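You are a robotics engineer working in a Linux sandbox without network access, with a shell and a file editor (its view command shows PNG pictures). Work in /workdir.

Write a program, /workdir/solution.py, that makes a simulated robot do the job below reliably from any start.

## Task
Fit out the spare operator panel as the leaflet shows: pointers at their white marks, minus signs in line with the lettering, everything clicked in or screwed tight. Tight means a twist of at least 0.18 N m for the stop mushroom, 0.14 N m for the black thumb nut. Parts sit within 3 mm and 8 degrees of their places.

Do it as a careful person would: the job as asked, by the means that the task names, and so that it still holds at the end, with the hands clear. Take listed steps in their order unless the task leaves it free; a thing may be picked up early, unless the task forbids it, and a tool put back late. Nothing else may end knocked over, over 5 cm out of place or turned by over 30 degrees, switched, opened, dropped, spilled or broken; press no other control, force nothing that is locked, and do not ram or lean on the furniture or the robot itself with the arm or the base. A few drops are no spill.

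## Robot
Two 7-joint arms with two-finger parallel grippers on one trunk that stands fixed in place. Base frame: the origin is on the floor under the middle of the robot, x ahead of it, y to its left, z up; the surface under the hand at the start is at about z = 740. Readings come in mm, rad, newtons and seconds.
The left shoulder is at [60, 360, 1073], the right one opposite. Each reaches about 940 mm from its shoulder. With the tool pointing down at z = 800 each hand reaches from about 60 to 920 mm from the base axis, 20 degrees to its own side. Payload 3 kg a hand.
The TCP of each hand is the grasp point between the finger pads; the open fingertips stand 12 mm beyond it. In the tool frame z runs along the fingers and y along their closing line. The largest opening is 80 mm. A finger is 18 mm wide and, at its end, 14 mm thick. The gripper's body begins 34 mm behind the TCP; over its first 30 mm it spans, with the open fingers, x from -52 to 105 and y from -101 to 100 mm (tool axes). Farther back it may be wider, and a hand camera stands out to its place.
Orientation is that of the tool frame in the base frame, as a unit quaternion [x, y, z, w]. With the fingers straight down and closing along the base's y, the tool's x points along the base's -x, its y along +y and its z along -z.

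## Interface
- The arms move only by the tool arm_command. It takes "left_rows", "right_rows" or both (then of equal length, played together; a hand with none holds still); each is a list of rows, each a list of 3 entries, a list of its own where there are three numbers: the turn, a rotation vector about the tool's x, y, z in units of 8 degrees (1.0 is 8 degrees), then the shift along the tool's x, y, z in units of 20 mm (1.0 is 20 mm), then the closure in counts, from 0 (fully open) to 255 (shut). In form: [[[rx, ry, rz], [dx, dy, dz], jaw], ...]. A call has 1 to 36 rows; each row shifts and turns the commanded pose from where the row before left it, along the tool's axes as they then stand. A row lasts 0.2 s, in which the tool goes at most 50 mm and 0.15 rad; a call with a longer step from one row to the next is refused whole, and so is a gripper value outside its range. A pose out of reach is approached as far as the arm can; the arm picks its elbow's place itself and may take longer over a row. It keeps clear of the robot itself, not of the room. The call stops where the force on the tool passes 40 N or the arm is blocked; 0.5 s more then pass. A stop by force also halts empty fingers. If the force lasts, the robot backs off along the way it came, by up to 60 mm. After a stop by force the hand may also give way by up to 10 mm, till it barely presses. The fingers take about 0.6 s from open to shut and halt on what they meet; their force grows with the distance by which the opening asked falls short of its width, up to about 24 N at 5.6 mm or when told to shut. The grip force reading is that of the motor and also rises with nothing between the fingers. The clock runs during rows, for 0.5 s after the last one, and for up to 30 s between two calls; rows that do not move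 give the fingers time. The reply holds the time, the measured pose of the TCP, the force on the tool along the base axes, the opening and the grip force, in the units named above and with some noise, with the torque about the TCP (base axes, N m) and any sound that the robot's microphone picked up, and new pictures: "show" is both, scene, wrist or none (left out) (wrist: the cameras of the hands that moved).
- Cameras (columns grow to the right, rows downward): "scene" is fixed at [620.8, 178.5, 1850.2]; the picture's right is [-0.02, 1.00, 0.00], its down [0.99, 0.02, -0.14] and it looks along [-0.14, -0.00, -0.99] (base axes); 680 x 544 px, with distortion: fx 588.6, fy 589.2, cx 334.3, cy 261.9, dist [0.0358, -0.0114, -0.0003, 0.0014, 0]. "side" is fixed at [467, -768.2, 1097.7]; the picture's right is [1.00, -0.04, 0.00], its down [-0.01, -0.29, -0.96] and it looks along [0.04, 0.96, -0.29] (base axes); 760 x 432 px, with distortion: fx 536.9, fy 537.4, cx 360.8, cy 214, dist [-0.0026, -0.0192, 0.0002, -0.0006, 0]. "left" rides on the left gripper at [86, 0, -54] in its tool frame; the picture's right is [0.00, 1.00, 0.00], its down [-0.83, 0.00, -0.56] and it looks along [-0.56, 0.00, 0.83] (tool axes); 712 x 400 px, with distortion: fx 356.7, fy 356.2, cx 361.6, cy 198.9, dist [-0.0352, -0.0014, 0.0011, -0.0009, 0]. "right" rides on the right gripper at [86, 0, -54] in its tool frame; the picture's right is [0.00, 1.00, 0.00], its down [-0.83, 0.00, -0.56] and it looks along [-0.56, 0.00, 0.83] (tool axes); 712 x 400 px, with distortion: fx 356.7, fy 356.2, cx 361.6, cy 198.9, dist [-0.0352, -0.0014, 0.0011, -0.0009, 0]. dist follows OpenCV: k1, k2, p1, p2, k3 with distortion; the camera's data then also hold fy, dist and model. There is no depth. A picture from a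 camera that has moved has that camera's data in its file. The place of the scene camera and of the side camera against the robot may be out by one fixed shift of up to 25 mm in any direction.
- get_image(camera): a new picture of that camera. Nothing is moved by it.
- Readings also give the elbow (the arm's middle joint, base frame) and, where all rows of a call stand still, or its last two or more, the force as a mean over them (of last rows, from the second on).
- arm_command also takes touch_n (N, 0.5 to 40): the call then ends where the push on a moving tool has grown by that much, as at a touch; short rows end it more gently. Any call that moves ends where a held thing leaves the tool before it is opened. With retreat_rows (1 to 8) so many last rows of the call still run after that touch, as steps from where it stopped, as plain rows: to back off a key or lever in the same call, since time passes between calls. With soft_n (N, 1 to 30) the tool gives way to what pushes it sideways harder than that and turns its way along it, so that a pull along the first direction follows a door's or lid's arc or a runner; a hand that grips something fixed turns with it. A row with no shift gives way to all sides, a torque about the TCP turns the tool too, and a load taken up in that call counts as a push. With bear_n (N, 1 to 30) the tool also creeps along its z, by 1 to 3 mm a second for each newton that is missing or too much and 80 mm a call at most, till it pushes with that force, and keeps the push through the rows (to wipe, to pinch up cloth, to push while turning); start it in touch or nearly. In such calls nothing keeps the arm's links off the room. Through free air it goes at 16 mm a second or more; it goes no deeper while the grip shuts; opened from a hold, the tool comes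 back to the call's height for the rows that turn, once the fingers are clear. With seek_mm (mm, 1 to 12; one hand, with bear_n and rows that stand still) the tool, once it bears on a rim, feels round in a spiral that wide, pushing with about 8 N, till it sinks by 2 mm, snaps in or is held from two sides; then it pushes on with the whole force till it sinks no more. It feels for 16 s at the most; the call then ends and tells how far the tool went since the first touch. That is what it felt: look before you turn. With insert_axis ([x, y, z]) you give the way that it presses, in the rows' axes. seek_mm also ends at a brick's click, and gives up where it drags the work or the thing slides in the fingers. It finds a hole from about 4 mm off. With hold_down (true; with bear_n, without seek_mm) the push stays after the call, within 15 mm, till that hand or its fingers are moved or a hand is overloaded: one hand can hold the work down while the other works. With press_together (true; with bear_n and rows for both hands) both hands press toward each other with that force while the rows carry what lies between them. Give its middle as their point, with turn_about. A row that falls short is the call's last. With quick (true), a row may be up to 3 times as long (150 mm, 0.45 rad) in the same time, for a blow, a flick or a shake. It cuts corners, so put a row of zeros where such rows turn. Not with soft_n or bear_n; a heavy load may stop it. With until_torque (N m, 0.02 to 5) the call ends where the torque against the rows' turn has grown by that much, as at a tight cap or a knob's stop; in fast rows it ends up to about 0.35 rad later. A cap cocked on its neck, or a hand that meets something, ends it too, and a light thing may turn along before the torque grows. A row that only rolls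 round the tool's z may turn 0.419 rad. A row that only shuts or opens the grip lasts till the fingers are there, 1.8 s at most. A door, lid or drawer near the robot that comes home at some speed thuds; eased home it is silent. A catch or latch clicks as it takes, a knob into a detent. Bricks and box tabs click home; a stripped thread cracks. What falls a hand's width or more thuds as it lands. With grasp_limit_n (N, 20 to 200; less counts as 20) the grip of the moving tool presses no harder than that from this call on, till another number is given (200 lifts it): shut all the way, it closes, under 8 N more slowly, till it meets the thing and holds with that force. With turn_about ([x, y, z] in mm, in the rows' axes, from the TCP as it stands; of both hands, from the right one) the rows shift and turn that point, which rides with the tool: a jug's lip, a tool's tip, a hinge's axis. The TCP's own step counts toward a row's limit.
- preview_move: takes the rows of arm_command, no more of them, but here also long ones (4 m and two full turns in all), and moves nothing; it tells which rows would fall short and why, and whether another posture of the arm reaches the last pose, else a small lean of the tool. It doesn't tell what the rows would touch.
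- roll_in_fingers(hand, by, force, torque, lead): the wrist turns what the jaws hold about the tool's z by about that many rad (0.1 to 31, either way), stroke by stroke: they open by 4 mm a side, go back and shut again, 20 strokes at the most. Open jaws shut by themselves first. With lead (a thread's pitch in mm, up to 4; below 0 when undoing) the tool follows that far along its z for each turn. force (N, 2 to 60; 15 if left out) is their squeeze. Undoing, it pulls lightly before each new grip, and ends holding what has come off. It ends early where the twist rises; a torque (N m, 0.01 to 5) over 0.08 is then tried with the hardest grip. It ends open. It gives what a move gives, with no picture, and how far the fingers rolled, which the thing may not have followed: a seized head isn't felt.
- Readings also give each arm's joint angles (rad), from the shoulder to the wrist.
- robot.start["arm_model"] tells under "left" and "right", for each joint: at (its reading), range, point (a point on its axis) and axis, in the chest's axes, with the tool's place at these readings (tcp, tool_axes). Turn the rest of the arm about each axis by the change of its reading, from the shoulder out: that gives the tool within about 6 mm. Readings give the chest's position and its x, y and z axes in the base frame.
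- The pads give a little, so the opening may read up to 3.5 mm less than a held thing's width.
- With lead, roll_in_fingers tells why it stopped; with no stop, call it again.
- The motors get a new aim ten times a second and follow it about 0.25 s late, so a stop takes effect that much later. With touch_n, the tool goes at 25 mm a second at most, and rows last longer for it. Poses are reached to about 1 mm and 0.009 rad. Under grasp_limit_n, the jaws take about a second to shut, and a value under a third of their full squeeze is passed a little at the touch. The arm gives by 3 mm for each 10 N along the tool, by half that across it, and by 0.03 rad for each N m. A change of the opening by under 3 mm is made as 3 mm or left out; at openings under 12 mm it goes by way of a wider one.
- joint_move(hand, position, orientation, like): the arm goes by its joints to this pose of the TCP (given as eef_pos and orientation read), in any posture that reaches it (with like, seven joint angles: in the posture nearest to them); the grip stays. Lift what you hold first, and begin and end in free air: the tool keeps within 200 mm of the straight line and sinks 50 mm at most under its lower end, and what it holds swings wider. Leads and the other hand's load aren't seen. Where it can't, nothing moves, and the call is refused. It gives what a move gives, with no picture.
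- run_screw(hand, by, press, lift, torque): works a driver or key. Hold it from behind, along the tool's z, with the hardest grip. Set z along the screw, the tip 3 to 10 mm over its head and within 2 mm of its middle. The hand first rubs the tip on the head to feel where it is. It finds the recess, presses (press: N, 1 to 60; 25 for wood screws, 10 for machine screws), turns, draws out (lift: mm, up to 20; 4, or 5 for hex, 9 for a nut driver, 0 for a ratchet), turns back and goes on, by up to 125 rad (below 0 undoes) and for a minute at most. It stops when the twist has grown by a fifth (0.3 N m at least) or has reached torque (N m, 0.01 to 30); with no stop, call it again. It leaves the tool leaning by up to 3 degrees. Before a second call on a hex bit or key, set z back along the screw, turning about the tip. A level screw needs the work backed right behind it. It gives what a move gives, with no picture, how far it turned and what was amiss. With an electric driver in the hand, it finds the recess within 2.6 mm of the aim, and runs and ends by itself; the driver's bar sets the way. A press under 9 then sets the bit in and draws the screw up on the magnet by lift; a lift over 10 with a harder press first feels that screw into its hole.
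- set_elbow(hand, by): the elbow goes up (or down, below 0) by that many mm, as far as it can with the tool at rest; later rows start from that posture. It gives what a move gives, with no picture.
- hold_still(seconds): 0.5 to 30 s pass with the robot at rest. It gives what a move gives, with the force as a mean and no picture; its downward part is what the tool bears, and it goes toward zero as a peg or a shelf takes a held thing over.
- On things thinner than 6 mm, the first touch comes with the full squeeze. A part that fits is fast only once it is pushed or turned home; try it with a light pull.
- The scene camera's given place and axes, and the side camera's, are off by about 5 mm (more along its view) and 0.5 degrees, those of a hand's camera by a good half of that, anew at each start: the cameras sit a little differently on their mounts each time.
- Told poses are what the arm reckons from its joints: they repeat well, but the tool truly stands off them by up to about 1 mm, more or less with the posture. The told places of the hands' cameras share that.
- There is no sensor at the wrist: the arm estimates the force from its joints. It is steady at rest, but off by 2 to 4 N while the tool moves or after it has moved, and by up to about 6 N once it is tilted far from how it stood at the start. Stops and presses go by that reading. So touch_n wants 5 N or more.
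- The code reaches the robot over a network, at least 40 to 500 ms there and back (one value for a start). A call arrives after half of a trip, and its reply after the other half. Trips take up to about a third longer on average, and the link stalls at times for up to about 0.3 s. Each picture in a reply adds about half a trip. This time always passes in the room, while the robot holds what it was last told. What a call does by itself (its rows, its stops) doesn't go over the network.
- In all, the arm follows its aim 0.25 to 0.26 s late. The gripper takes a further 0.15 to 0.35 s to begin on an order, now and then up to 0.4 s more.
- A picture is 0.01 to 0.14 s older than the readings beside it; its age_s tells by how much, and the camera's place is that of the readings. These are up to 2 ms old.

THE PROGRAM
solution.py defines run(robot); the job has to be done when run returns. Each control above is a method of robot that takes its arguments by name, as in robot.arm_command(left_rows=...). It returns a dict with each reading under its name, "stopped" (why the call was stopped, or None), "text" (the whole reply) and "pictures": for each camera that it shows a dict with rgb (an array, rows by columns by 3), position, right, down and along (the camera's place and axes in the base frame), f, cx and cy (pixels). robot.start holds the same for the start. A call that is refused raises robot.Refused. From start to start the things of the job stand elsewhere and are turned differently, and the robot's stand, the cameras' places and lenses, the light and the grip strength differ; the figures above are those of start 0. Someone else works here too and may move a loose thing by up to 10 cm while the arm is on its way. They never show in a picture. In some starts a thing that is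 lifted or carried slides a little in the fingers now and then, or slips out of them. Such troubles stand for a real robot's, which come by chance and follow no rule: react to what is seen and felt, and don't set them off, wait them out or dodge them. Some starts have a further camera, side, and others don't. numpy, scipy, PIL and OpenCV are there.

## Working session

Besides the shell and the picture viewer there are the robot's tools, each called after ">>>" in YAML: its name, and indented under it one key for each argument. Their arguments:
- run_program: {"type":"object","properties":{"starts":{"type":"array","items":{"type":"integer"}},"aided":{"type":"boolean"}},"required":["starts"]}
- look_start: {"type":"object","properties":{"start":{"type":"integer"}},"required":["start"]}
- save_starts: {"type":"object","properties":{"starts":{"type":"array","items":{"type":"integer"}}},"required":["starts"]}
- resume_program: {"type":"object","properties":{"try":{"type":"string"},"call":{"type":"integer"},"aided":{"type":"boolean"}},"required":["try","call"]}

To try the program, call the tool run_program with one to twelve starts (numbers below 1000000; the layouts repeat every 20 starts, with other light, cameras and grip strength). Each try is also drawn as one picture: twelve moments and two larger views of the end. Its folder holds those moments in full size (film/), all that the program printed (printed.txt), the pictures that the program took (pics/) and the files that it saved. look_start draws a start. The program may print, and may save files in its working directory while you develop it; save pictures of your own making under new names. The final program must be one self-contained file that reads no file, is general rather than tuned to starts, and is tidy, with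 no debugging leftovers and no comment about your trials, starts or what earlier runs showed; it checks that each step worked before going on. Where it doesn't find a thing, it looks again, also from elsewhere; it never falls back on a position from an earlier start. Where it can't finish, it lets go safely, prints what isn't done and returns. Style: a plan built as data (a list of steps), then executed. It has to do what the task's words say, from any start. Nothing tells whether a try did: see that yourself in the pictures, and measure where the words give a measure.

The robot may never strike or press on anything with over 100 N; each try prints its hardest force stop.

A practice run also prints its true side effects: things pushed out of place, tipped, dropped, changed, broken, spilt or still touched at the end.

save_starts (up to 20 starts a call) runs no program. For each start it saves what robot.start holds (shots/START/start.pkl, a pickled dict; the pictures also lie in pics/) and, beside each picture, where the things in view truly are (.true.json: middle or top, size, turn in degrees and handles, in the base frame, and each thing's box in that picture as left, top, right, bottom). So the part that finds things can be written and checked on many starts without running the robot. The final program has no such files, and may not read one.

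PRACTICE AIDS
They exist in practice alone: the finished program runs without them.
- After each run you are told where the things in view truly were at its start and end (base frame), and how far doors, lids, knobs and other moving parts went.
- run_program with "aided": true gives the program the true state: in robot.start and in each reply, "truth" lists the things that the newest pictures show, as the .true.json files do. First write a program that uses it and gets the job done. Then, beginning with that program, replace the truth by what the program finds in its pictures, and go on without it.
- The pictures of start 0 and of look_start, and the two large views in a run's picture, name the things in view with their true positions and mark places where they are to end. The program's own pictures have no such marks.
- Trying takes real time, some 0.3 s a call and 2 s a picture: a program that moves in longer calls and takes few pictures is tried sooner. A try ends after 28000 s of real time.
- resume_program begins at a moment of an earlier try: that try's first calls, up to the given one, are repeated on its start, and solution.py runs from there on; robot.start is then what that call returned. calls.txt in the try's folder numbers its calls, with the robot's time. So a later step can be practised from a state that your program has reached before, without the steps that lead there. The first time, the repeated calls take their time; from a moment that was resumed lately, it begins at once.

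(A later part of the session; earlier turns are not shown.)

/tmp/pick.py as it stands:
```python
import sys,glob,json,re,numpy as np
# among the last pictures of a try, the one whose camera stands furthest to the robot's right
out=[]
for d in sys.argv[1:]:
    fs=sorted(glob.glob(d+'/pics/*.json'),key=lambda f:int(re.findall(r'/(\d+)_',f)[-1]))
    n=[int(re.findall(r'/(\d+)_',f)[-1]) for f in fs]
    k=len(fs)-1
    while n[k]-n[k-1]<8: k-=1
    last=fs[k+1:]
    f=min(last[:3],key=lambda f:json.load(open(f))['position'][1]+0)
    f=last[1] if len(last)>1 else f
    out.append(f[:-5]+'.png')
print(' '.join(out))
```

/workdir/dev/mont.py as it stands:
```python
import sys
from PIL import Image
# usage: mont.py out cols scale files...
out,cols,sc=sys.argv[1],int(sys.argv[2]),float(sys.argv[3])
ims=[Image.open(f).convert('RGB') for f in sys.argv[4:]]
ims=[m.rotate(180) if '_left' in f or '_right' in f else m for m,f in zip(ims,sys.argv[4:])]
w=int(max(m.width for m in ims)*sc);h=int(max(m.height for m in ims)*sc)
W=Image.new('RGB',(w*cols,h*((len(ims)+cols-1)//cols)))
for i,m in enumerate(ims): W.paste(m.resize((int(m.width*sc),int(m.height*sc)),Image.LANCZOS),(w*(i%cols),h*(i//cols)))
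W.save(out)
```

```bash
cd /workdir; diff solution.py dev/final_b.py && echo same; wc -l solution.py; ls runs | tail -25; fs=$(python3 /tmp/pick.py runs/050_start33?); python3 dev/mont.py /tmp/e50.png 3 0.8 $fs; fs=$(python3 /tmp/pick.py runs/051_start32?); python3 dev/mont.py /tmp/e51.png 3 0.8 $fs; ls -la /tmp/e5*.png
```

```text
same
1757 solution.py
047_start316
048_start314
048_start316
049_start314
049_start316
050_start330
050_start331
050_start332
050_start333
050_start334
050_start335
050_start336
050_start337
050_start338
050_start339
051_start320
051_start321
051_start322
051_start323
051_start324
051_start325
051_start326
051_start327
051_start328
051_start329
-rw-r--r-- 1 agent agent 2377555 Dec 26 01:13 /tmp/e50.png
-rw-r--r-- 1 agent agent 2347870 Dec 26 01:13 /tmp/e51.png
```

View /tmp/e50.png

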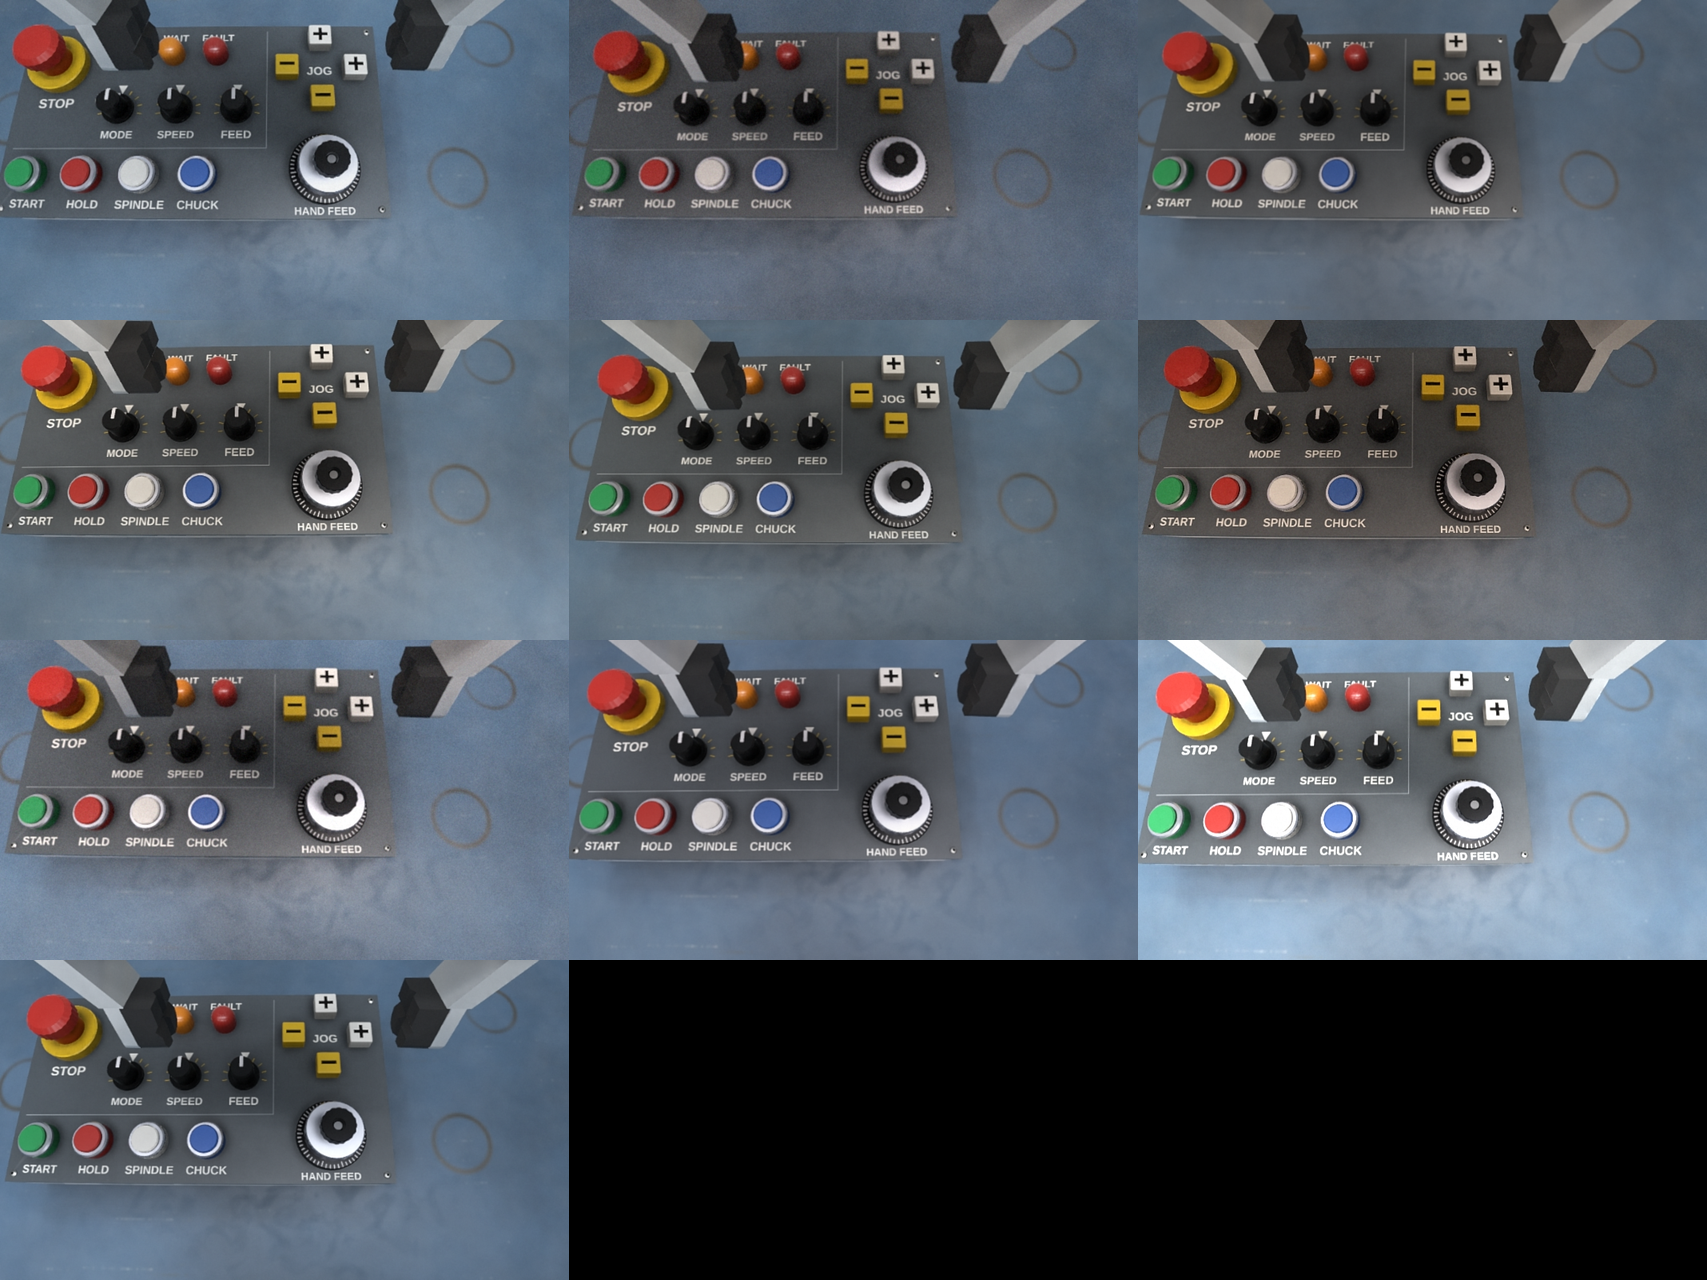

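View /tmp/e51.png

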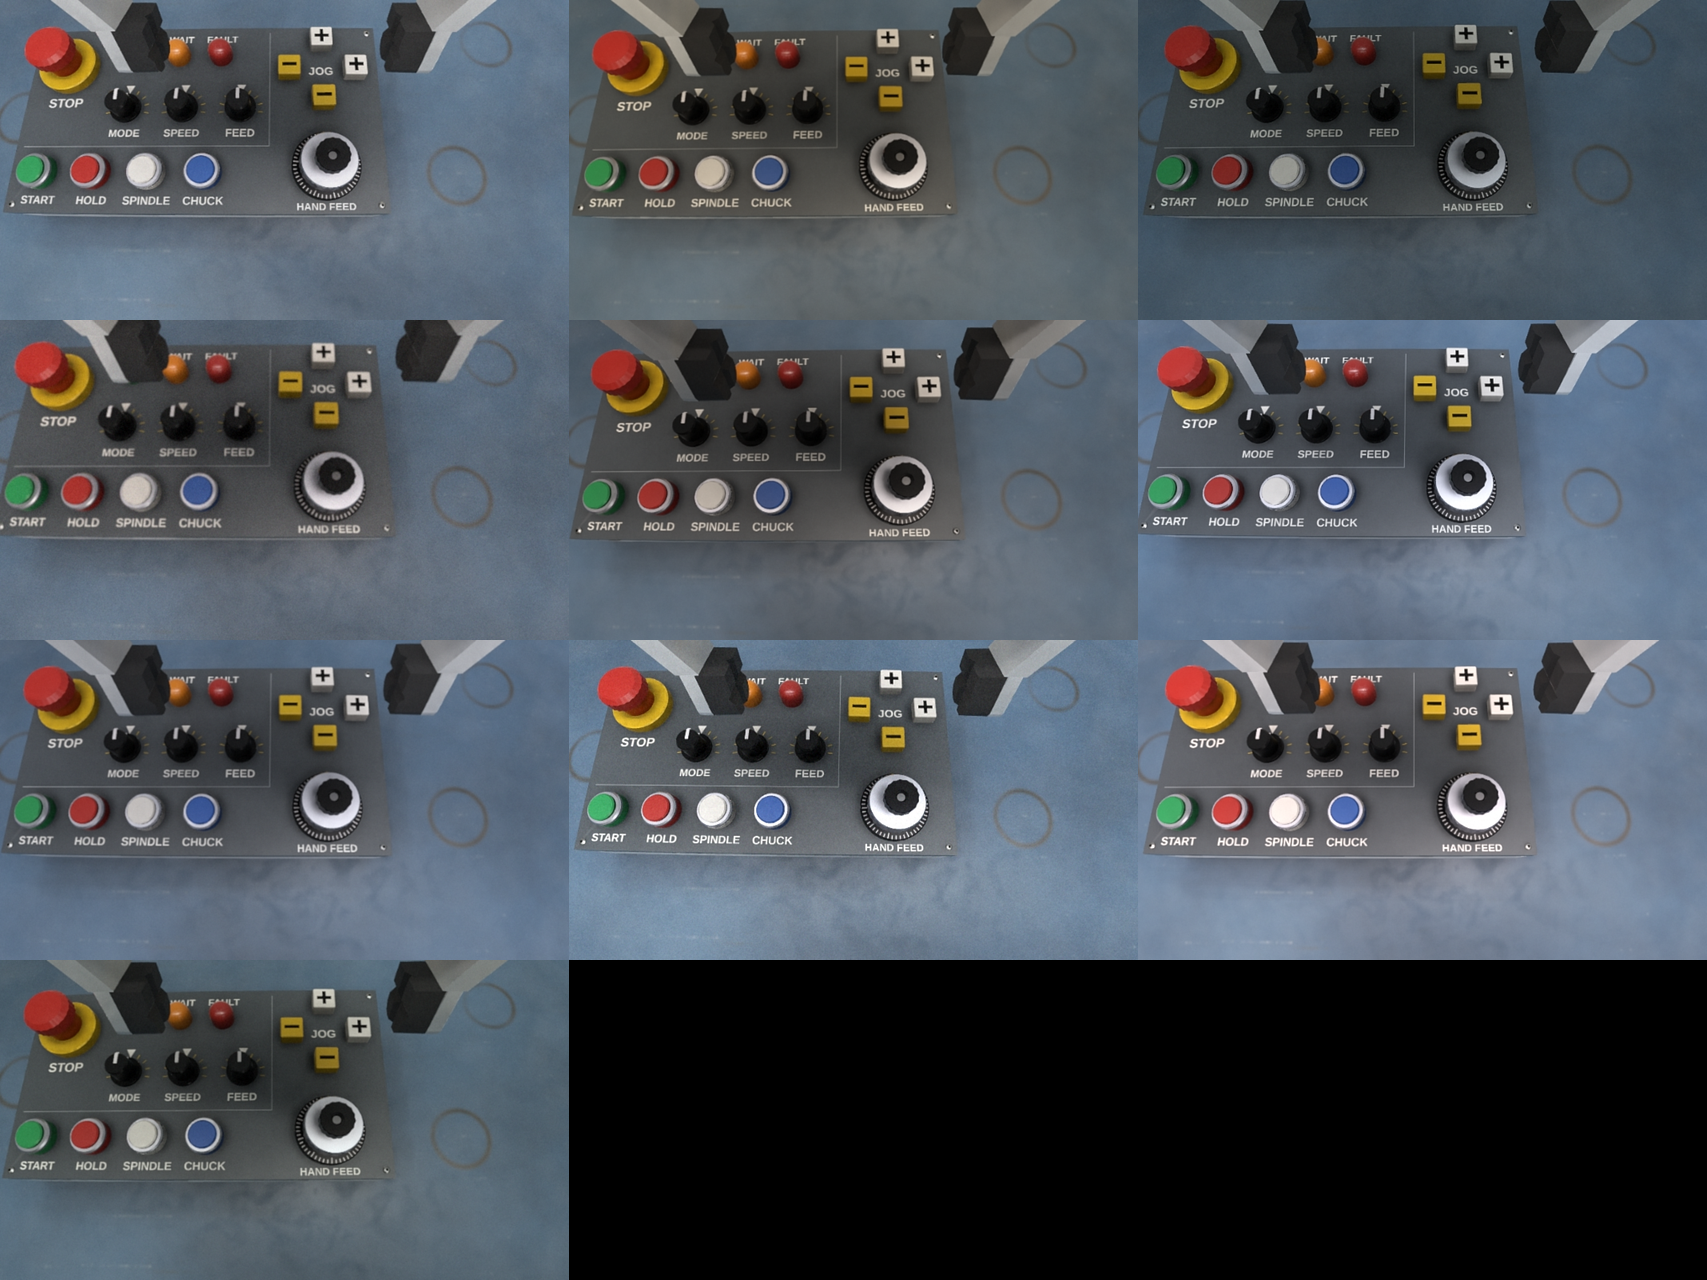

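```bash
cd /workdir; grep -n -i "torque\|twist\|tight\|nip" solution.py | head -60; echo; ls runs/050_start330; cat runs/050_start330/printed.txt | tail -40; grep -n -i "roll\|torque" runs/050_start330/calls.txt | cut -c1-260 | tail -30
```

```text
148:    effort: float = 0  # the push (N) or the twist (N m) to use
955:        """Turn what lies between the fingers; gives how far, and whether it got tight."""
958:        return self.reply["fingers rolled"], "rose to the torque" in self.reply["text"]
1077:    def tightness(self, points):
1199:                               ("wrist", lambda: self.room.tightness(self.arm.chain.wrist(p, R)))):
1322:                tight = min(self.room.clearance(*pose) for pose in arm.chain.sweep(arm.joints, end, R)) < 25
1323:                if tight and arm.margin(end + 50 * UP, R) > 0:
1620:        """Turn the part down its thread, a turn at a time, till it is tight."""
1632:            angle, tight = turn_by(6.3, torque=step.effort, force=15 if rolled < thread - 8 else 40)
1636:            if tight and rolled > thread - 2:
1637:                turn_by(2, torque=2 * step.effort, force=40)  # a last nip, since the twist is only reckoned
1640:            turn_by(-6.3, torque=3 * step.effort, force=40)

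calls.txt
film
film.png
pics
printed.txt
solution.py
The panel is fitted out.
704:704 1199.8 s roll_in_fingers
708:708 1234.5 s roll_in_fingers
712:712 1269.0 s roll_in_fingers
716:716 1285.5 s roll_in_fingers
720:720 1302.3 s roll_in_fingers
752:752 1380.6 s roll_in_fingers
756:756 1414.2 s roll_in_fingers
760:760 1447.3 s roll_in_fingers
764:764 1480.4 s roll_in_fingers
768:768 1513.9 s roll_in_fingers
772:772 1555.9 s roll_in_fingers
776:776 1572.3 s roll_in_fingers
```

```bash
cd /workdir; sed -n 140,200p solution.py; sed -n 945,965p solution.py; sed -n 1600,1757p solution.py; ls dev; ls runs | sed 's/_start.*//' | uniq -c | tr '\n' ' '
```

```text
@dataclass(eq=False)
class Step:
    name: str
    xy: tuple
    mouth: float       # the height of the part's underside where it first meets its hole or post,
    rest: float        # where it has gone in as far as it goes freely,
    seat: float        # and where it is home
    means: str         # "click", "lay" or "screw"
    effort: float = 0  # the push (N) or the twist (N m) to use
    yaw: float = 0
    lead: float = 0    # of its thread

    @cached_property
    def home(self):
        return Part(self.name, np.array([*self.xy, self.seat], float), yawed(self.yaw))

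    @property
    def loosely(self):
        """The part in its place, but not pushed or screwed home."""
        return replace(self.home, p=np.array([*self.xy, self.rest], float))


# The leaflet's steps in its order: lenses and buttons, knobs, keycaps, ring and collar, wheel and mushroom, nut.
PLAN = [
    Step("green lens", (58, 62), 0, -8.3, -10.3, "click", 21),
    Step("orange lens", (58, 22), 0, -8.3, -10.3, "click", 21),
    Step("red lens", (58, -18), 0, -8.3, -10.3, "click", 21),
    Step("green button", (-55, 135), 0, -9.5, -11.5, "click", 18),
    Step("red button", (-55, 87), 0, -9.5, -11.5, "click", 18),
    Step("white button", (-55, 39), 0, -9.5, -11.5, "click", 18),
    Step("blue button", (-55, -9), 0, -9.5, -11.5, "click", 18),
    Step("knob", (4, 66), 14, 4.4, 2.4, "click", 22),
    Step("knob", (4, 14), 14, 4.4, 2.4, "click", 22),
    Step("knob", (4, -38), 14, 4.4, 2.4, "click", 22),
    Step("plus keycap", (72, -112), 0, -6.2, -8.2, "click", 18),
    Step("plus keycap", (42, -142), 0, -6.2, -8.2, "click", 18),
    Step("minus keycap", (42, -82), 0, -6.2, -8.2, "click", 18, yaw=90),
    Step("minus keycap", (12, -112), 0, -6.2, -8.2, "click", 18, yaw=90),
    Step("scale ring", (-50, -112), 37, 0, 0, "lay"),
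    Step("stop collar", (48, 126), 20, 0, 0, "lay"),
    Step("hand wheel", (-50, -112), 37, 9.6, 9.6, "lay"),
    Step("stop mushroom", (48, 126), 18.2, 14.6, 10.1, "screw", 0.24, lead=1.5),
    Step("thumb nut", (-50, -112), 37, 33.4, 25.9, "screw", 0.17, lead=1.25),
]


# ---------------------------------------------------------------- geometry

UP = np.array([0.0, 0.0, 1.0])
DOWN = np.diag([-1.0, 1.0, -1.0])


def turn(vector):
    return cv2.Rodrigues(np.radians(np.array(vector, float)))[0]


def turn_of(matrix):
    return np.degrees(Rotation.from_matrix(matrix).as_rotvec())


def yawed(angle):
        """Pull lightly upward; tells whether the held part came along."""
        self.unload()
        before = self.p[2]
        self.rise(6, step=1, rest=2)
        return self.p[2] > before + 3

    def seek(self):
        self.play(self.still(3), bear_n=10, seek_mm=4, insert_axis=(-self.R[2]).tolist())

    def roll(self, by, **options):
        """Turn what lies between the fingers; gives how far, and whether it got tight."""
        self.read(self.robot.roll_in_fingers(hand=self.side, by=by, **options))
        self.open_to(self.opening + 1)
        return self.reply["fingers rolled"], "rose to the torque" in self.reply["text"]

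    def open_to(self, width):
        """Set the opening that the next rows ask for."""
        self.jaw = int(np.clip(255 * (1 - width / 80), 0, 255))

    def set_fingers(self, width):
        self.open_to(width)
        self.let_go(arm)
        if not arm.clicked:
            self.press(arm, step)
        if not arm.clicked:
            self.take_back(step, step.loosely, "didn't click")

    def press(self, arm, step):
        top, planner = step.home.p + UP * (step.home.kind.height + FINGERTIP), Planner(self.room, arm, None)
        R = min((tool_axes(yaw) for yaw in range(0, 360, 15)), key=lambda R: planner.cost(top, R, 0, top[2] - FINGERTIP, np.inf))
        arm.rise(top[2] + 20 - arm.p[2])
        self.travel(arm, top + UP * 20, R)
        arm.set_fingers(0)
        arm.settle(top + UP * 20, R)
        arm.feel(top, R, 2.5, 8, 4)
        for force in (step.effort + 4, step.effort + 10):
            if not arm.clicked:
                arm.push(force, top[2])
        arm.rise(35)

    def screw(self, arm, step):
        """Turn the part down its thread, a turn at a time, till it is tight."""
        if np.linalg.norm(arm.held.p - step.loosely.p) > 3:  # else it lies on its post already
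            self.insert(arm, step)
        self.let_go(arm)
        xy, thread, rolled = (arm.p[:2] + step.xy) / 2, (step.rest - step.seat) / step.lead * 2 * np.pi, 0

        def turn_by(angle, **options):
            underside = np.interp(rolled, (0, thread), (step.rest, step.seat))
            arm.settle(np.r_[xy, underside + step.home.kind.grip], turn(swing(arm.R[:, 2], -UP)) @ arm.R)
            return arm.roll(angle, lead=np.sign(angle) * step.lead, **options)

        for _ in range(int(thread / 6.3) + 6):
            angle, tight = turn_by(6.3, torque=step.effort, force=15 if rolled < thread - 8 else 40)
            rolled += angle
            if arm.opening < 0.5 * arm.grip:
                raise Trouble(f"the {step.name} isn't on its thread")
            if tight and rolled > thread - 2:
                turn_by(2, torque=2 * step.effort, force=40)  # a last nip, since the twist is only reckoned
                return
        for rolled in np.arange(min(rolled, thread), -1, -6.3):
            turn_by(-6.3, torque=3 * step.effort, force=40)
        arm.release(step.home.kind.width + PICK_PLAY)
        self.take_back(step, step.loosely, "didn't run down its thread")

    # ------------------------------------------------------------ checking and mending

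    def check_home(self, step, view):
        """Make sure that a part sits in its place, turned as it should be; looks from elsewhere if in doubt."""
        arm, home = self.active, step.home
        seen, agreement = self.agreement(view, home)
        for swivel in (50, -50):
            if agreement < 0.6:
                view = self.view_of(arm, home.middle, 170, arm.bearing(home.p) + swivel, 0)
                seen, agreement = self.agreement(view, home)
        if agreement < 0.3:
            raise Trouble(f"the {step.name} isn't in its place")
        if home.kind.period == 180:
            scene = Scene(view, self.room.fitted, home.p[:2])
            seen = max((seen, replace(seen, R=yawed(90) @ seen.R)), key=lambda part: scene.placed(part, 1).score)
        if abs(wrapped(heading(seen.R[:, 0]) - step.yaw, home.kind.period or 360)) > (45 if home.kind.square else 5.5):
            self.take_back(step, seen, "is turned the wrong way")

    def take_back(self, step, part, fault):
        """Pull a part that sits wrongly off its place, so that it is put aside and fitted anew."""
        self.room.fitted = [other for other in self.room.fitted if other is not step.home]
        self.room.loose.append(part)
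        self.move = Planner(self.room, self.active, part).onward(part, step, 30)
        if self.move:
            self.take(self.move)
            self.active.rise(16, step=2)
        raise Trouble(f"the {step.name} {fault}")

    def recover(self, step, trouble):
        """After trouble: mind where it was met, and put the part aside if it is held, else look for it anew."""
        print(f"Trying again: {trouble}.")
        arm, move, self.move = self.active, self.move, None
        self.astray.add(step.name)
        self.room.fitted = [other for other in self.room.fitted if other is not step.home]
        if move is None:
            return
        move.arm.troubled += [(move.grasp.p, move.grasp.R), (move.place.p, move.place.R)]
        taken = move.part not in self.room.loose
        for attempt in range(4):
            if arm.hold is None or not arm.holds_on():
                break
            if attempt == 3:
                raise Stuck(f"the {step.name} couldn't be put aside")
            with suppress(Trouble):
                return self.set_down(arm, self.room.rests(arm, move.part))
        self.room.loose = [part for part in self.room.loose if part is not move.part]
        self.take_stock(self.view_of(arm, (*arm.p[:2], TABLE), 330, arm.bearing(arm.p), -20))
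        if taken:  # it may have dropped into its place
            self.room.loose.append(replace(step.loosely, score=1, match=1, proof=DOUBTFUL))

    # ------------------------------------------------------------ the steps

    def fit(self, step):
        """Move the step's part on till it is seated and seen to be home."""
        for _ in range(6):
            self.size_up(step)
            arm = self.move.arm
            self.take(self.move)
            if self.move.seats:
                {"click": self.click, "lay": self.lay, "screw": self.screw}[step.means](arm, step)
                arm.rise(CRUISE - arm.p[2])
                self.check_home(step, arm.look())
                self.room.fitted.append(step.home)
                return
            self.set_down(arm, [self.move.place.goal])
        raise Trouble(f"the {step.name} couldn't be stood upright")

    def see_to(self, step):
        for _ in range(10):
            try:
                return self.fit(step)
            except Trouble as trouble:
                self.recover(step, trouble)
        raise Stuck(f"the {step.name} couldn't be fitted")

    def look_over(self):
        """Check once more each part that no other covers."""
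        view = None
        for step in sorted({step.xy: step for step in PLAN}.values(), key=lambda step: step.xy[1]):
            if view is None or not view.shows(step.home.points, 50).all():
                view = self.view_of(self.handiest(step.home.p), step.home.middle + [0, 40, 0], 210, 0, -20)
            try:
                self.check_home(step, view)
            except Trouble as trouble:
                self.recover(step, trouble)
                self.see_to(step)
                view = None

    def carry_out(self):
        self.measure_panel()
        for scene in self.survey(SURVEY):
            self.room.map_back(scene)
        for step in PLAN:
            self.see_to(step)
        self.look_over()

    def stand_down(self):
        """Lower anything that is still held till it rests, let go and take the hand clear."""
        arm = self.active
        if arm and arm.hold:
            arm.feel(np.r_[arm.p[:2], lowest_tcp(arm.R, TABLE)], arm.R, 5, 8, 1)
            self.let_go(arm)
        if arm:
            self.park(arm)


def run(robot):
    job = Job(robot)
    try:
        job.carry_out()
    except (Stuck, robot.Refused) as reason:
        print(f"Stopped: {reason}.")
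    job.stand_down()
    print("Not done: " + ", ".join(step.name for step in job.todo) if job.todo else "The panel is fitted out.")
__pycache__
a.py
base.py
build.sh
cal0.npy
cal0.py
crop.py
drops.py
dv.py
exp.py
final_a.py
final_b.py
fitshape.py
geo.py
inv0.pkl
inv1.pkl
inv10.pkl
inv11.pkl
inv12.pkl
inv13.pkl
inv14.pkl
inv15.pkl
inv16.pkl
inv17.pkl
inv18.pkl
inv19.pkl
inv2.pkl
inv3.pkl
inv4.pkl
inv5.pkl
inv6.pkl
inv7.pkl
inv8.pkl
inv9.pkl
lib.py
mont.py
p1.py
panel0.py
panels.npy
src
stats.py
sub.py
t_a.py
t_att.py
t_cal.py
t_col.py
t_find.py
t_ik.py
t_knob.py
t_knob2.py
t_knob3.py
t_none.py
t_plan.py
t_tip.py
vis.py
x_block.py
x_data.py
x_drift.py
x_drop.py
x_few.py
x_keys.py
x_nut.py
x_sab.py
x_tight.py
      1 002       1 003       1 004       1 005       1 006       1 007       1 008       1 009       1 010       1 011       1 012       1 013       2 014       9 015      11 016       2 017       8 018       1 019       2 020       1 021       6 022       6 023      12 024       6 026       1 027       1 028       6 029       1 030       1 031       1 032       1 033       1 034       1 035       1 036       6 037       1 038       1 039       1 040      10 041       6 042       6 043      10 044      10 045       1 046       2 047       2 048       2 049      10 050      10 051 
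```

```bash
cd /workdir; grep -l -i "undo\|rose to" runs/*/printed.txt | head -30; grep -h -i "undo" runs/*/printed.txt | head -40 | cut -c1-300
```

```text
runs/030_start200/printed.txt
runs/031_start200/printed.txt
runs/032_start200/printed.txt
runs/034_start200/printed.txt
runs/035_start200/printed.txt
runs/036_start200/printed.txt
runs/039_start262/printed.txt
runs/040_start262/printed.txt
undo torque 0.030 -0.150 -0.140 -0.170 -0.170 -0.140 -0.180 -0.150 -0.150 -0.130 -0.130 -0.140 -0.130 -0.110 0.020 -0.160 -1.44
undo torque -0.120 -0.280 -0.280 -0.300 -0.280 -0.250 -0.310 -0.200 -0.290 -0.190 -0.250 -0.310 -0.340 -0.250 -0.240 -0.070 -2.779
```

```bash
cd /workdir; cat dev/x_tight.py; cat dev/build.sh; for r in 030 031 032 033 034 035 036 039 040; do echo "== $r"; cat runs/${r}_*/printed.txt | cut -c1-420 | tail -32; done
```

```text
import numpy as np
def run(robot):
    s = robot.start
    side = min(("left", "right"), key=lambda k: s[k + "_eef_pos"][2])
    for T in (0.34, 0.45, 0.6, 0.8, 1.2, 2):
        r = robot.roll_in_fingers(hand=side, by=1, torque=T, lead=0.01, force=60)
        print(T, r[side + "_eef_pos"], r["fingers rolled"], [l[:100] for l in r["text"].splitlines() if l.startswith(("heard", "stopped", "strokes"))])
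#!/bin/bash
# build.sh [extra]: lib.py = all parts; solution.py = lib + extra. build.sh final: without the dev lines
cd /workdir/dev; cat src/*.py > lib.py
if [ "$1" = final ]; then grep -v '# dev$' lib.py > ../solution.py; else cat lib.py $1 > ../solution.py; fi
== 030
right [525.1, -11.9, 828.3] 25.0 [-0.01, 0.01, 0.03] -1.248
undo torque 0.030 -0.150 -0.140 -0.170 -0.170 -0.140 -0.180 -0.150 -0.150 -0.130 -0.130 -0.140 -0.130 -0.110 0.020 -0.160 -1.44
== 031
left [622.6, 225.7, 823.5] 38.6 [0.05, 0.07, -0.24] -2.976
undo torque -0.120 -0.280 -0.280 -0.300 -0.280 -0.250 -0.310 -0.200 -0.290 -0.190 -0.250 -0.310 -0.340 -0.250 -0.240 -0.070 -2.779
== 032
609, 0.653, -2.976]
left_elbow: [294.0, 412.1, 1294.8]
right_eef_pos: [350.5, -539.0, 1070.4]
right_orientation: [0.258, 0.966, -0.002, 0.001]
right_contact_force: [-3.0, -2.0, 2.3]
right_mean force: [-3.06, -2.03, 2.26]
right_torque: [0.19, -0.23, -0.05]
right_width: 52.6
right_finger_force: 0.0
right_joint angles: [0.07, -0.775, -0.559, 2.67, -0.415, 1.194, 0.33]
right_elbow: [-107.9, -415.1, 1348.0]
chest position: [-0.1, -0.1, 1073.0]
chest axes: [[1.0, 0.0, 0.0], [0.0, 1.0, 0.0], [0.0, 0.0, 1.0]]
fingers rolled: 0.035
strokes: 2
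stopped: the twist at the wrist rose to the torque asked for
open back 59.7 0.0 -0.14 -0.29 -0.26 -0.25 -0.38 -0.29 -0.18 -0.34 -0.20 -2.833
open fwd  59.7 0.0 -0.19 -0.26 -0.19 -0.19 -0.17 -0.09 -0.26 -0.09 -0.23 -2.976
shut fwd  38.6 27.4 -0.21 -0.12 -0.16 -0.04 -0.09 -0.17 -0.10 -0.29 -0.15 -3.108
open fwd  61.6 0.0 -0.19 -0.26 -0.25 -0.32 -3.131
shut back 38.2 27.8 -0.44 -0.44 -0.36 -0.47 -0.60 -0.48 -0.49 -0.30 -0.39 -0.11 -0.22 -0.40 -0.35 -0.34 -0.17 -0.11 -0.16 -0.09 -0.10 -0.17 -0.33 -0.33 -0.06 -1.871
open back 61.2 0.1 -0.07 -0.19 -0.08 -0.23 -1.848
== 033
open back 59.7 0.1 [-1.5, -0.2, 1.8] -1.988:-0.17 -1.958:-0.15 -1.936:-0.13
open fwd  59.7 0.1 [-2.2, -0.3, 1.6] -1.936:-0.13 -1.958:-0.26 -1.981:-0.27
shut fwd  38.6 28.4 [-0.8, -0.9, 3.2] -1.979:-0.17 -2.007:-0.07 -2.035:-0.21 -2.059:-0.10 -2.084:-0.22 -2.107:-0.11 -2.129:0.03 -2.190:-0.11 -2.248:0.02 -2.311:0.10 -2.379:-0.02 -2.442:-0.10 -2.505:-0.33
open fwd  61.6 0.0 [-1.0, -0.4, 2.5] -2.505:-0.31 -2.525:-0.39 -2.550:-0.16
shut back 38.6 27.9 [-0.5, -1.1, 4.5] -2.553:-0.30 -2.531:-0.34 -2.508:-0.42 -2.478:-0.33 -2.456:-0.39 -2.429:-0.19 -2.403:-0.40 -2.340:-0.26 -2.274:-0.32 -2.213:-0.39 -2.150:-0.24 -2.087:-0.16 -2.025:-0.38 -1.908:-0.06 -1.780:-0.37 -1.662:-0.14 -1.539:-0.27
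open back 61.6 0.1 [-0.7, 2.0, 3.4] -1.539:-0.29 -1.511:-0.23 -1.489:-0.31
== 034
-0.5 0.1 [622.5, 225.7, 823.5] -2.969 59.7 -0.22 ['time: 1378.0', 'fingers rolled: 0.0', 'strokes: 2', 'stopped: the twist at the wrist rose to the torque asked for']
-0.5 0.15 [622.6, 225.6, 823.6] -2.934 59.7 -0.15 ['time: 1390.8', 'fingers rolled: -0.017', 'strokes: 2', 'stopped: the twist at the wrist rose to the torque asked for']
-0.5 0.2 [622.6, 225.5, 823.8] -2.491 58.9 -0.14 ['time: 1397.7', 'fingers rolled: -0.506', 'strokes: 1']
2 0.3 [622.4, 225.3, 823.9] -2.096 58.9 -0.24 ['time: 1412.3', 'fingers rolled: 0.541', 'strokes: 2', 'stopped: the twist at the wrist rose to the torque asked for']
2 0.3 [622.4, 225.4, 823.8] -2.128 59.7 -0.2 ['time: 1424.8', 'fingers rolled: 0.017', 'strokes: 2', 'stopped: the twist at the wrist rose to the torque asked for']
2 0.3 [622.1, 225.3, 824.0] -2.147 58.9 -0.22 ['time: 1437.4', 'fingers rolled: 0.017', 'strokes: 2', 'stopped: the twist at the wrist rose to the torque asked for']
2 0.4 [622.5, 225.6, 823.9] -2.176 58.9 -0.1 ['time: 1449.9', 'fingers rolled: 0.017', 'strokes: 2', 'stopped: the twist at the wrist rose to the torque asked for']
2 0.5 [622.6, 225.5, 824.3] -2.264 58.9 -0.02 ['time: 1482.0', 'fingers rolled: 1.03', 'strokes: 4', 'stopped: the twist at the wrist rose to the torque asked for']
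2 0.6 [622.5, 224.4, 824.7] -3.091 59.3 -0.1 ['time: 1499.8', 'fingers rolled: 2.007', 'strokes: 2']
2 0.8 [621.8, 226.6, 825.1] -3.009 59.7 -0.3 ['time: 1533.1', 'fingers rolled: 2.007', 'strokes: 3']
2 1.0 [622.5, 225.8, 826.0] -2.84 59.7 -0.33 ['time: 1556.9', 'fingers rolled: 0.873', 'strokes: 3', 'stopped: it turns too hard, or the strokes slip, at about 0.76 N m']
2 1.5 [623.1, 225.7, 826.7] -2.721 58.5 -0.16 ['time: 1582.2', 'fingers rolled: 2.007', 'strokes: 3']
== 035
-0.4 0.12 22 [622.5, 225.7, 823.5] 0.0 ['strokes: 2', 'stopped: the twist at the wrist rose to the torque asked for']
-0.4 0.15 22 [622.6, 225.6, 823.7] 0.0 ['strokes: 2', 'stopped: the twist at the wrist rose to the torque asked for']
-0.4 0.18 22 [622.7, 225.6, 823.7] -0.401 ['strokes: 1']
3 0.3 22 [622.6, 225.7, 823.8] 0.384 ['strokes: 2', 'stopped: the twist at the wrist rose to the torque asked for']
-0.4 0.12 22 [622.5, 225.7, 823.7] 0.0 ['strokes: 2', 'stopped: the twist at the wrist rose to the torque asked for']
-0.4 0.15 22 [622.5, 225.7, 823.7] 0.0 ['strokes: 2', 'stopped: the twist at the wrist rose to the torque asked for']
-0.4 0.18 22 [622.6, 225.7, 823.8] 0.0 ['strokes: 2', 'stopped: the twist at the wrist rose to the torque asked for']
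-0.4 0.22 22 [622.6, 225.6, 824.0] -0.401 ['strokes: 2']
3 0.4 22 [622.7, 225.7, 823.8] 0.367 ['strokes: 2', 'stopped: the twist at the wrist rose to the torque asked for']
-0.4 0.12 22 [622.6, 225.7, 823.7] 0.0 ['strokes: 2', 'stopped: the twist at the wrist rose to the torque asked for']
-0.4 0.15 22 [622.5, 225.8, 823.5] 0.0 ['strokes: 2', 'stopped: the twist at the wrist rose to the torque asked for']
-0.4 0.18 22 [622.5, 225.8, 823.4] -0.017 ['strokes: 2', 'stopped: the twist at the wrist rose to the torque asked for']
-0.4 0.22 22 [622.5, 225.7, 823.5] -0.401 ['strokes: 1']
3 0.45 22 [623.0, 225.6, 823.0] 0.367 ['strokes: 2', 'stopped: the twist at the wrist rose to the torque asked for']
-0.4 0.12 22 [622.9, 225.6, 823.0] -0.401 ['strokes: 2']
== 036
-0.4 0.12 22 [525.2, -12.1, 828.2] 0.0 ['strokes: 2', 'stopped: the twist at the wrist rose to the torque asked for']
-0.4 0.15 22 [524.9, -11.6, 828.3] -0.017 ['strokes: 2', 'stopped: the twist at the wrist rose to the torque asked for']
-0.4 0.18 22 [525.0, -11.8, 828.3] 0.0 ['strokes: 2', 'stopped: the twist at the wrist rose to the torque asked for']
-0.4 0.22 22 [525.0, -11.9, 828.4] -0.035 ['strokes: 2', 'stopped: the twist at the wrist rose to the torque asked for']
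-0.4 0.26 22 [525.0, -12.0, 828.4] -0.401 ['strokes: 1']
3 0.24 22 [525.3, -12.4, 828.4] 0.384 ['strokes: 2', 'stopped: the twist at the wrist rose to the torque asked for']
-0.4 0.12 22 [525.2, -12.1, 828.5] -0.017 ['strokes: 2', 'stopped: the twist at the wrist rose to the torque asked for']
-0.4 0.15 22 [525.1, -11.9, 828.5] 0.0 ['strokes: 2', 'stopped: the twist at the wrist rose to the torque asked for']
-0.4 0.18 22 [525.2, -12.0, 828.5] -0.017 ['strokes: 2', 'stopped: the twist at the wrist rose to the torque asked for']
-0.4 0.22 22 [525.3, -12.2, 828.6] -0.017 ['strokes: 2', 'stopped: the twist at the wrist rose to the torque asked for']
-0.4 0.26 22 [525.3, -12.2, 828.7] -0.401 ['strokes: 1']
3 0.3 22 [525.5, -12.6, 828.6] 0.384 ['strokes: 2', 'stopped: the twist at the wrist rose to the torque asked for']
-0.4 0.12 22 [525.7, -12.8, 828.7] -0.017 ['strokes: 2', 'stopped: the twist at the wrist rose to the torque asked for']
-0.4 0.15 22 [525.9, -13.1, 828.6] -0.017 ['strokes: 2', 'stopped: the twist at the wrist rose to the torque asked for']
-0.4 0.18 22 [525.9, -13.1, 828.6] -0.017 ['strokes: 2', 'stopped: the twist at the wrist rose to the torque asked for']
-0.4 0.22 22 [526.0, -13.0, 828.7] -0.017 ['strokes: 2', 'stopped: the twist at the wrist rose to the torque asked for']
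-0.4 0.26 22 [525.5, -13.1, 828.9] -0.401 ['strokes: 1']
3 0.35 22 [523.5, -12.0, 828.8] 3.002 ['strokes: 2']
-0.4 0.12 22 [523.5, -11.4, 829.0] 0.0 ['strokes: 2', 'stopped: the twist at the wrist rose to the torque asked for']
-0.4 0.15 22 [523.3, -11.3, 829.0] -0.017 ['strokes: 2', 'stopped: the twist at the wrist rose to the torque asked for']
-0.4 0.18 22 [523.3, -11.5, 829.0] -0.017 ['strokes: 2', 'stopped: the twist at the wrist rose to the torque asked for']
-0.4 0.22 22 [523.2, -11.6, 829.0] -0.017 ['strokes: 2', 'stopped: the twist at the wrist rose to the torque asked for']
-0.4 0.26 22 [522.7, -11.8, 829.1] -0.401 ['strokes: 1']
2 0.3 25 [523.4, -11.2, 829.1] 0.384 ['strokes: 2', 'stopped: the twist at the wrist rose to the torque asked for']
2 0.4 25 [525.1, -12.2, 828.9] 2.007 ['strokes: 2']
2 0.5 25 [524.8, -11.7, 828.7] 2.007 ['strokes: 3']
2 0.7 25 [525.4, -12.1, 829.3] 2.007 ['strokes: 3']
== 039
0.34 [575.1, -62.5, 828.9] 0.035 ['strokes: 2', 'stopped: the twist at the wrist rose to the torque asked for']
0.45 [575.0, -62.4, 828.9] 0.035 ['strokes: 2', 'stopped: the twist at the wrist rose to the torque asked for']
0.6 [575.2, -62.4, 828.9] 0.995 ['strokes: 1']
0.8 [576.0, -62.9, 828.8] 0.995 ['strokes: 2']
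1.2 [576.9, -62.9, 828.9] 0.995 ['strokes: 2']
2 [575.6, -62.2, 829.4] 0.995 ['strokes: 2']
== 040
0.34 [675.0, 175.6, 822.7] 0.0 ['strokes: 2', 'stopped: the twist at the wrist rose to the torque asked for']
0.45 [675.2, 175.2, 822.4] 0.105 ['strokes: 2', 'stopped: the twist at the wrist rose to the torque asked for']
0.6 [675.7, 174.8, 821.7] 0.105 ['strokes: 2', 'stopped: the twist at the wrist rose to the torque asked for']
0.8 [675.8, 174.7, 821.3] 0.0 ['strokes: 2', 'stopped: the twist at the wrist rose to the torque asked for']
1.2 [676.6, 175.8, 821.4] 0.995 ['strokes: 3']
2 [676.1, 173.7, 821.4] 0.995 ['strokes: 2']
```

```bash
cd /workdir; ls -ld --time-style=full-iso runs/04[459]_start* runs/05[01]_start3?[09] | awk '{print $7,$9}' | cut -c1-8,19-; cat runs/035_start200/solution.py | tail -20; sed -n 700,726p runs/050_start330/calls.txt; sed -n 770,782p runs/050_start330/calls.txt
```

```text
22:36:29 runs/044_start300
22:37:02 runs/044_start301
22:36:22 runs/044_start302
22:34:53 runs/044_start303
22:34:41 runs/044_start304
22:34:12 runs/044_start305
22:40:16 runs/044_start306
22:37:18 runs/044_start307
22:35:49 runs/044_start308
22:39:11 runs/044_start309
23:04:53 runs/045_start310
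23:05:15 runs/045_start311
23:03:10 runs/045_start312
23:01:17 runs/045_start313
23:03:16 runs/045_start314
23:08:02 runs/045_start315
23:04:03 runs/045_start316
23:07:29 runs/045_start317
23:06:17 runs/045_start318
23:03:27 runs/045_start319
23:49:15 runs/049_start314
23:56:56 runs/049_start316
00:22:58 runs/050_start330
00:21:14 runs/050_start339
01:04:45 runs/051_start320
01:08:58 runs/051_start329
import numpy as np
def run(robot):
    s = robot.start
    side = min(("left", "right"), key=lambda k: s[k + "_eef_pos"][2])
    mushroom = s[side + "_eef_pos"][0] > 580
    lead = 1.5 if mushroom else 1.25
    def roll(by, T, force=15):
        r = robot.roll_in_fingers(hand=side, by=by, torque=T, lead=np.sign(by) * lead, force=force)
        print(by, T, force, r[side + "_eef_pos"], r["fingers rolled"], [l[:100] for l in r["text"].splitlines() if l.startswith(("heard", "stopped", "strokes"))])
        return r["stopped"]
    def undo():
        for T in (0.12, 0.15, 0.18, 0.22, 0.26, 0.3, 0.35, 0.4):
            if not roll(-0.4, T, 22): break
    undo()
    for T in ((0.3, 0.4, 0.45) if mushroom else (0.24, 0.3, 0.35)):
        roll(3, T, 22)
        undo()
    if not mushroom:
        for T in (0.3, 0.4, 0.5, 0.7): roll(2, T, 25)
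700 1175.4 s arm_command
701 1176.5 s arm_command
702 1177.6 s arm_command
703 1178.7 s arm_command
704 1199.8 s roll_in_fingers
705 1200.9 s arm_command
706 1202.0 s arm_command
707 1203.1 s arm_command
708 1234.5 s roll_in_fingers
709 1235.7 s arm_command
710 1236.8 s arm_command
711 1237.9 s arm_command
712 1269.0 s roll_in_fingers
713 1270.1 s arm_command
714 1271.2 s arm_command
715 1272.3 s arm_command
716 1285.5 s roll_in_fingers
717 1286.6 s arm_command
718 1287.7 s arm_command
719 1288.8 s arm_command
720 1302.3 s roll_in_fingers
721 1303.2 s arm_command
722 1303.5 s get_image
723 1310.6 s arm_command
724 1314.7 s arm_command
725 1316.5 s arm_command
726 1316.8 s get_image
770 1516.1 s arm_command
771 1517.2 s arm_command
772 1555.9 s roll_in_fingers
773 1557.0 s arm_command
774 1558.1 s arm_command
775 1559.2 s arm_command
776 1572.3 s roll_in_fingers
777 1573.2 s arm_command
778 1573.4 s get_image
779 1575.9 s arm_command
780 1576.1 s get_image
781 1578.2 s arm_command
782 1578.4 s get_image
```

```bash
cd /workdir; cat > dev/x_undo.py <<'EOF'
import numpy as np
def run(robot):
    s = robot.start
    side = min(("left", "right"), key=lambda k: s[k + "_eef_pos"][2])
    print(side, s[side + "_eef_pos"], s[side + "_width"])
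    lead = 1.5 if s[side + "_width"] > 52 else 1.25
    for T in (0.14, 0.18, 0.22, 0.26, 0.3, 0.35, 0.4, 0.5):
        r = robot.roll_in_fingers(hand=side, by=-0.4, torque=T, lead=-lead, force=22)
        print(T, r[side + "_eef_pos"], r["fingers rolled"], [l[:100] for l in r["text"].splitlines() if l.startswith(("heard", "stopped", "strokes"))])
        if not r["stopped"]:
            break
EOF
cp dev/x_undo.py solution.py
for r in runs/050_start33? runs/051_start32?; do echo $r $(grep roll_in $r/calls.txt | awk '{printf "%s ", $1}'); done
```

```text
runs/050_start330 704 708 712 716 720 752 756 760 764 768 772 776
runs/050_start331 756 760 764 766 767 799 803 807 811 813 817 821
runs/050_start332 666 670 674 678 680 713 717 721 725 729 732 734
runs/050_start333 731 735 739 743 747 777 781 785 789 793 795 799
runs/050_start334 690 692 696 700 704 735 739 743 747 751 755 759
runs/050_start335 750 754 758 762 766 796 800 802 806 810 812 816 820
runs/050_start336 740 744 748 752 756 787 791 794 798 802 806 810
runs/050_start337 779 783 787 791 795 829 833 837 839 841 845 849
runs/050_start338 733 734 738 742 746 775 777 781 785 788 792 796
runs/050_start339 688 692 696 700 723 727 731 735 737 741 745
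runs/051_start320 721 725 729 733 736 769 773 776 780 784 788 792
runs/051_start321 898 902 906 910 914 943 945 949 951 955 959 961
runs/051_start322 742 746 750 754 758 783 787 791 795 799 803 807
runs/051_start323 669 671 674 678 680 713 717 721 725 729 733 736
runs/051_start324 671 675 678 682 686 720 724 728 732 736 740 744
runs/051_start325 676 680 684 687 691 723 727 731 735 739 743 747
runs/051_start326 774 778 782 786 788 815 819 821 825 829 833 837
runs/051_start327 744 748 752 756 757 787 791 793 797 801 805 809
runs/051_start328 720 724 728 732 736 759 761 765 769 773 777 781
runs/051_start329 743 746 750 752 756 787 791 793 797 801 805 809
```

>>> resume_program:
  try: "050_start332"
  call: 680

```text
start 332: the program ran to its end; ended at 1197 s after 4 calls; force stops 0; side effects: none; picture: runs/052_start332/film.png
truly, at the start (base frame, mm): stop collar middle [592.0, 288.0, 745.0], turned 31.0 degrees; scale ring middle [715.0, -293.0, 744.0], turned -108.0 degrees; hand feed wheel middle [654.0, -456.0, 748.0], turned -67.0 degrees; green lamp lens middle [694.0, 57.0, 751.0], turned -175.0 degrees; orange lamp lens middle [651.0, 127.0, 751.0], turned -70.0 degrees; red lamp lens middle [440.0, 100.0, 751.0], turned 157.0 degrees; green push button middle [526.0, 162.0, 753.0], turned -56.0 degrees; red push button middle [769.0, 323.0, 753.0], turned -62.0 degrees; white push button middle [719.0, 111.0, 753.0], turned -166.0 degrees; blue push button middle [748.0, 267.0, 753.0], turned -153.0 degrees; pointer knob middle [729.0, -42.0, 749.0], turned -100.0 degrees; pointer knob middle [631.0, 209.0, 749.0], turned 13.0 degrees; pointer knob middle [390.0, -122.0, 749.0], turned -56.0 degrees; white plus keycap middle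 [690.0, -223.0, 750.0], turned 178.0 degrees; yellow minus keycap middle [785.0, -362.0, 750.0], turned 177.0 degrees; yellow minus keycap middle [573.0, -354.0, 750.0], turned -2.0 degrees
truly, at the end (base frame, mm): stop collar middle [622.0, 26.0, 791.0], turned 46.0 degrees; scale ring middle [525.0, -212.0, 790.0], turned -108.0 degrees; hand feed wheel middle [525.0, -211.0, 804.0], turned -67.0 degrees; green lamp lens middle [633.0, -38.0, 790.0], turned 99.0 degrees; orange lamp lens middle [633.0, -78.0, 790.0], turned 114.0 degrees; red lamp lens middle [633.0, -118.0, 790.0], turned -65.0 degrees; green push button middle [520.0, 35.0, 788.0], turned -55.0 degrees; red push button middle [520.0, -13.0, 788.0], turned -32.0 degrees; white push button middle [520.0, -61.0, 788.0], turned -166.0 degrees; blue push button middle [520.0, -109.0, 788.0], turned -138.0 degrees; pointer knob middle [579.0, -34.0, 798.0], turned -90.0 degrees; pointer knob middle [579.0, -138.0, 798.0], turned -89.0 degrees; pointer knob middle [579.0, -86.0, 798.0], turned -91.0 degrees; white plus keycap middle [647.0, -212.0, 788.0], turned 180.0 degrees; yellow minus keycap middle [587.0, -212.0, 788.0], turned -90.0 degrees; yellow minus keycap middle [617.0, -182.0, 788.0], turned 89.0 degrees
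left [622.9, 26.4, 823.2] 58.3
0.14 [622.9, 26.3, 823.0] 0.0 ['strokes: 2', 'stopped: the twist at the wrist rose to the torque asked for']
0.18 [623.2, 26.3, 823.0] 0.0 ['strokes: 2', 'stopped: the twist at the wrist rose to the torque asked for']
0.22 [622.7, 26.4, 823.2] 0.0 ['strokes: 2', 'stopped: the twist at the wrist rose to the torque asked for']
0.26 [622.8, 26.3, 823.1] -0.401 ['strokes: 2']
```

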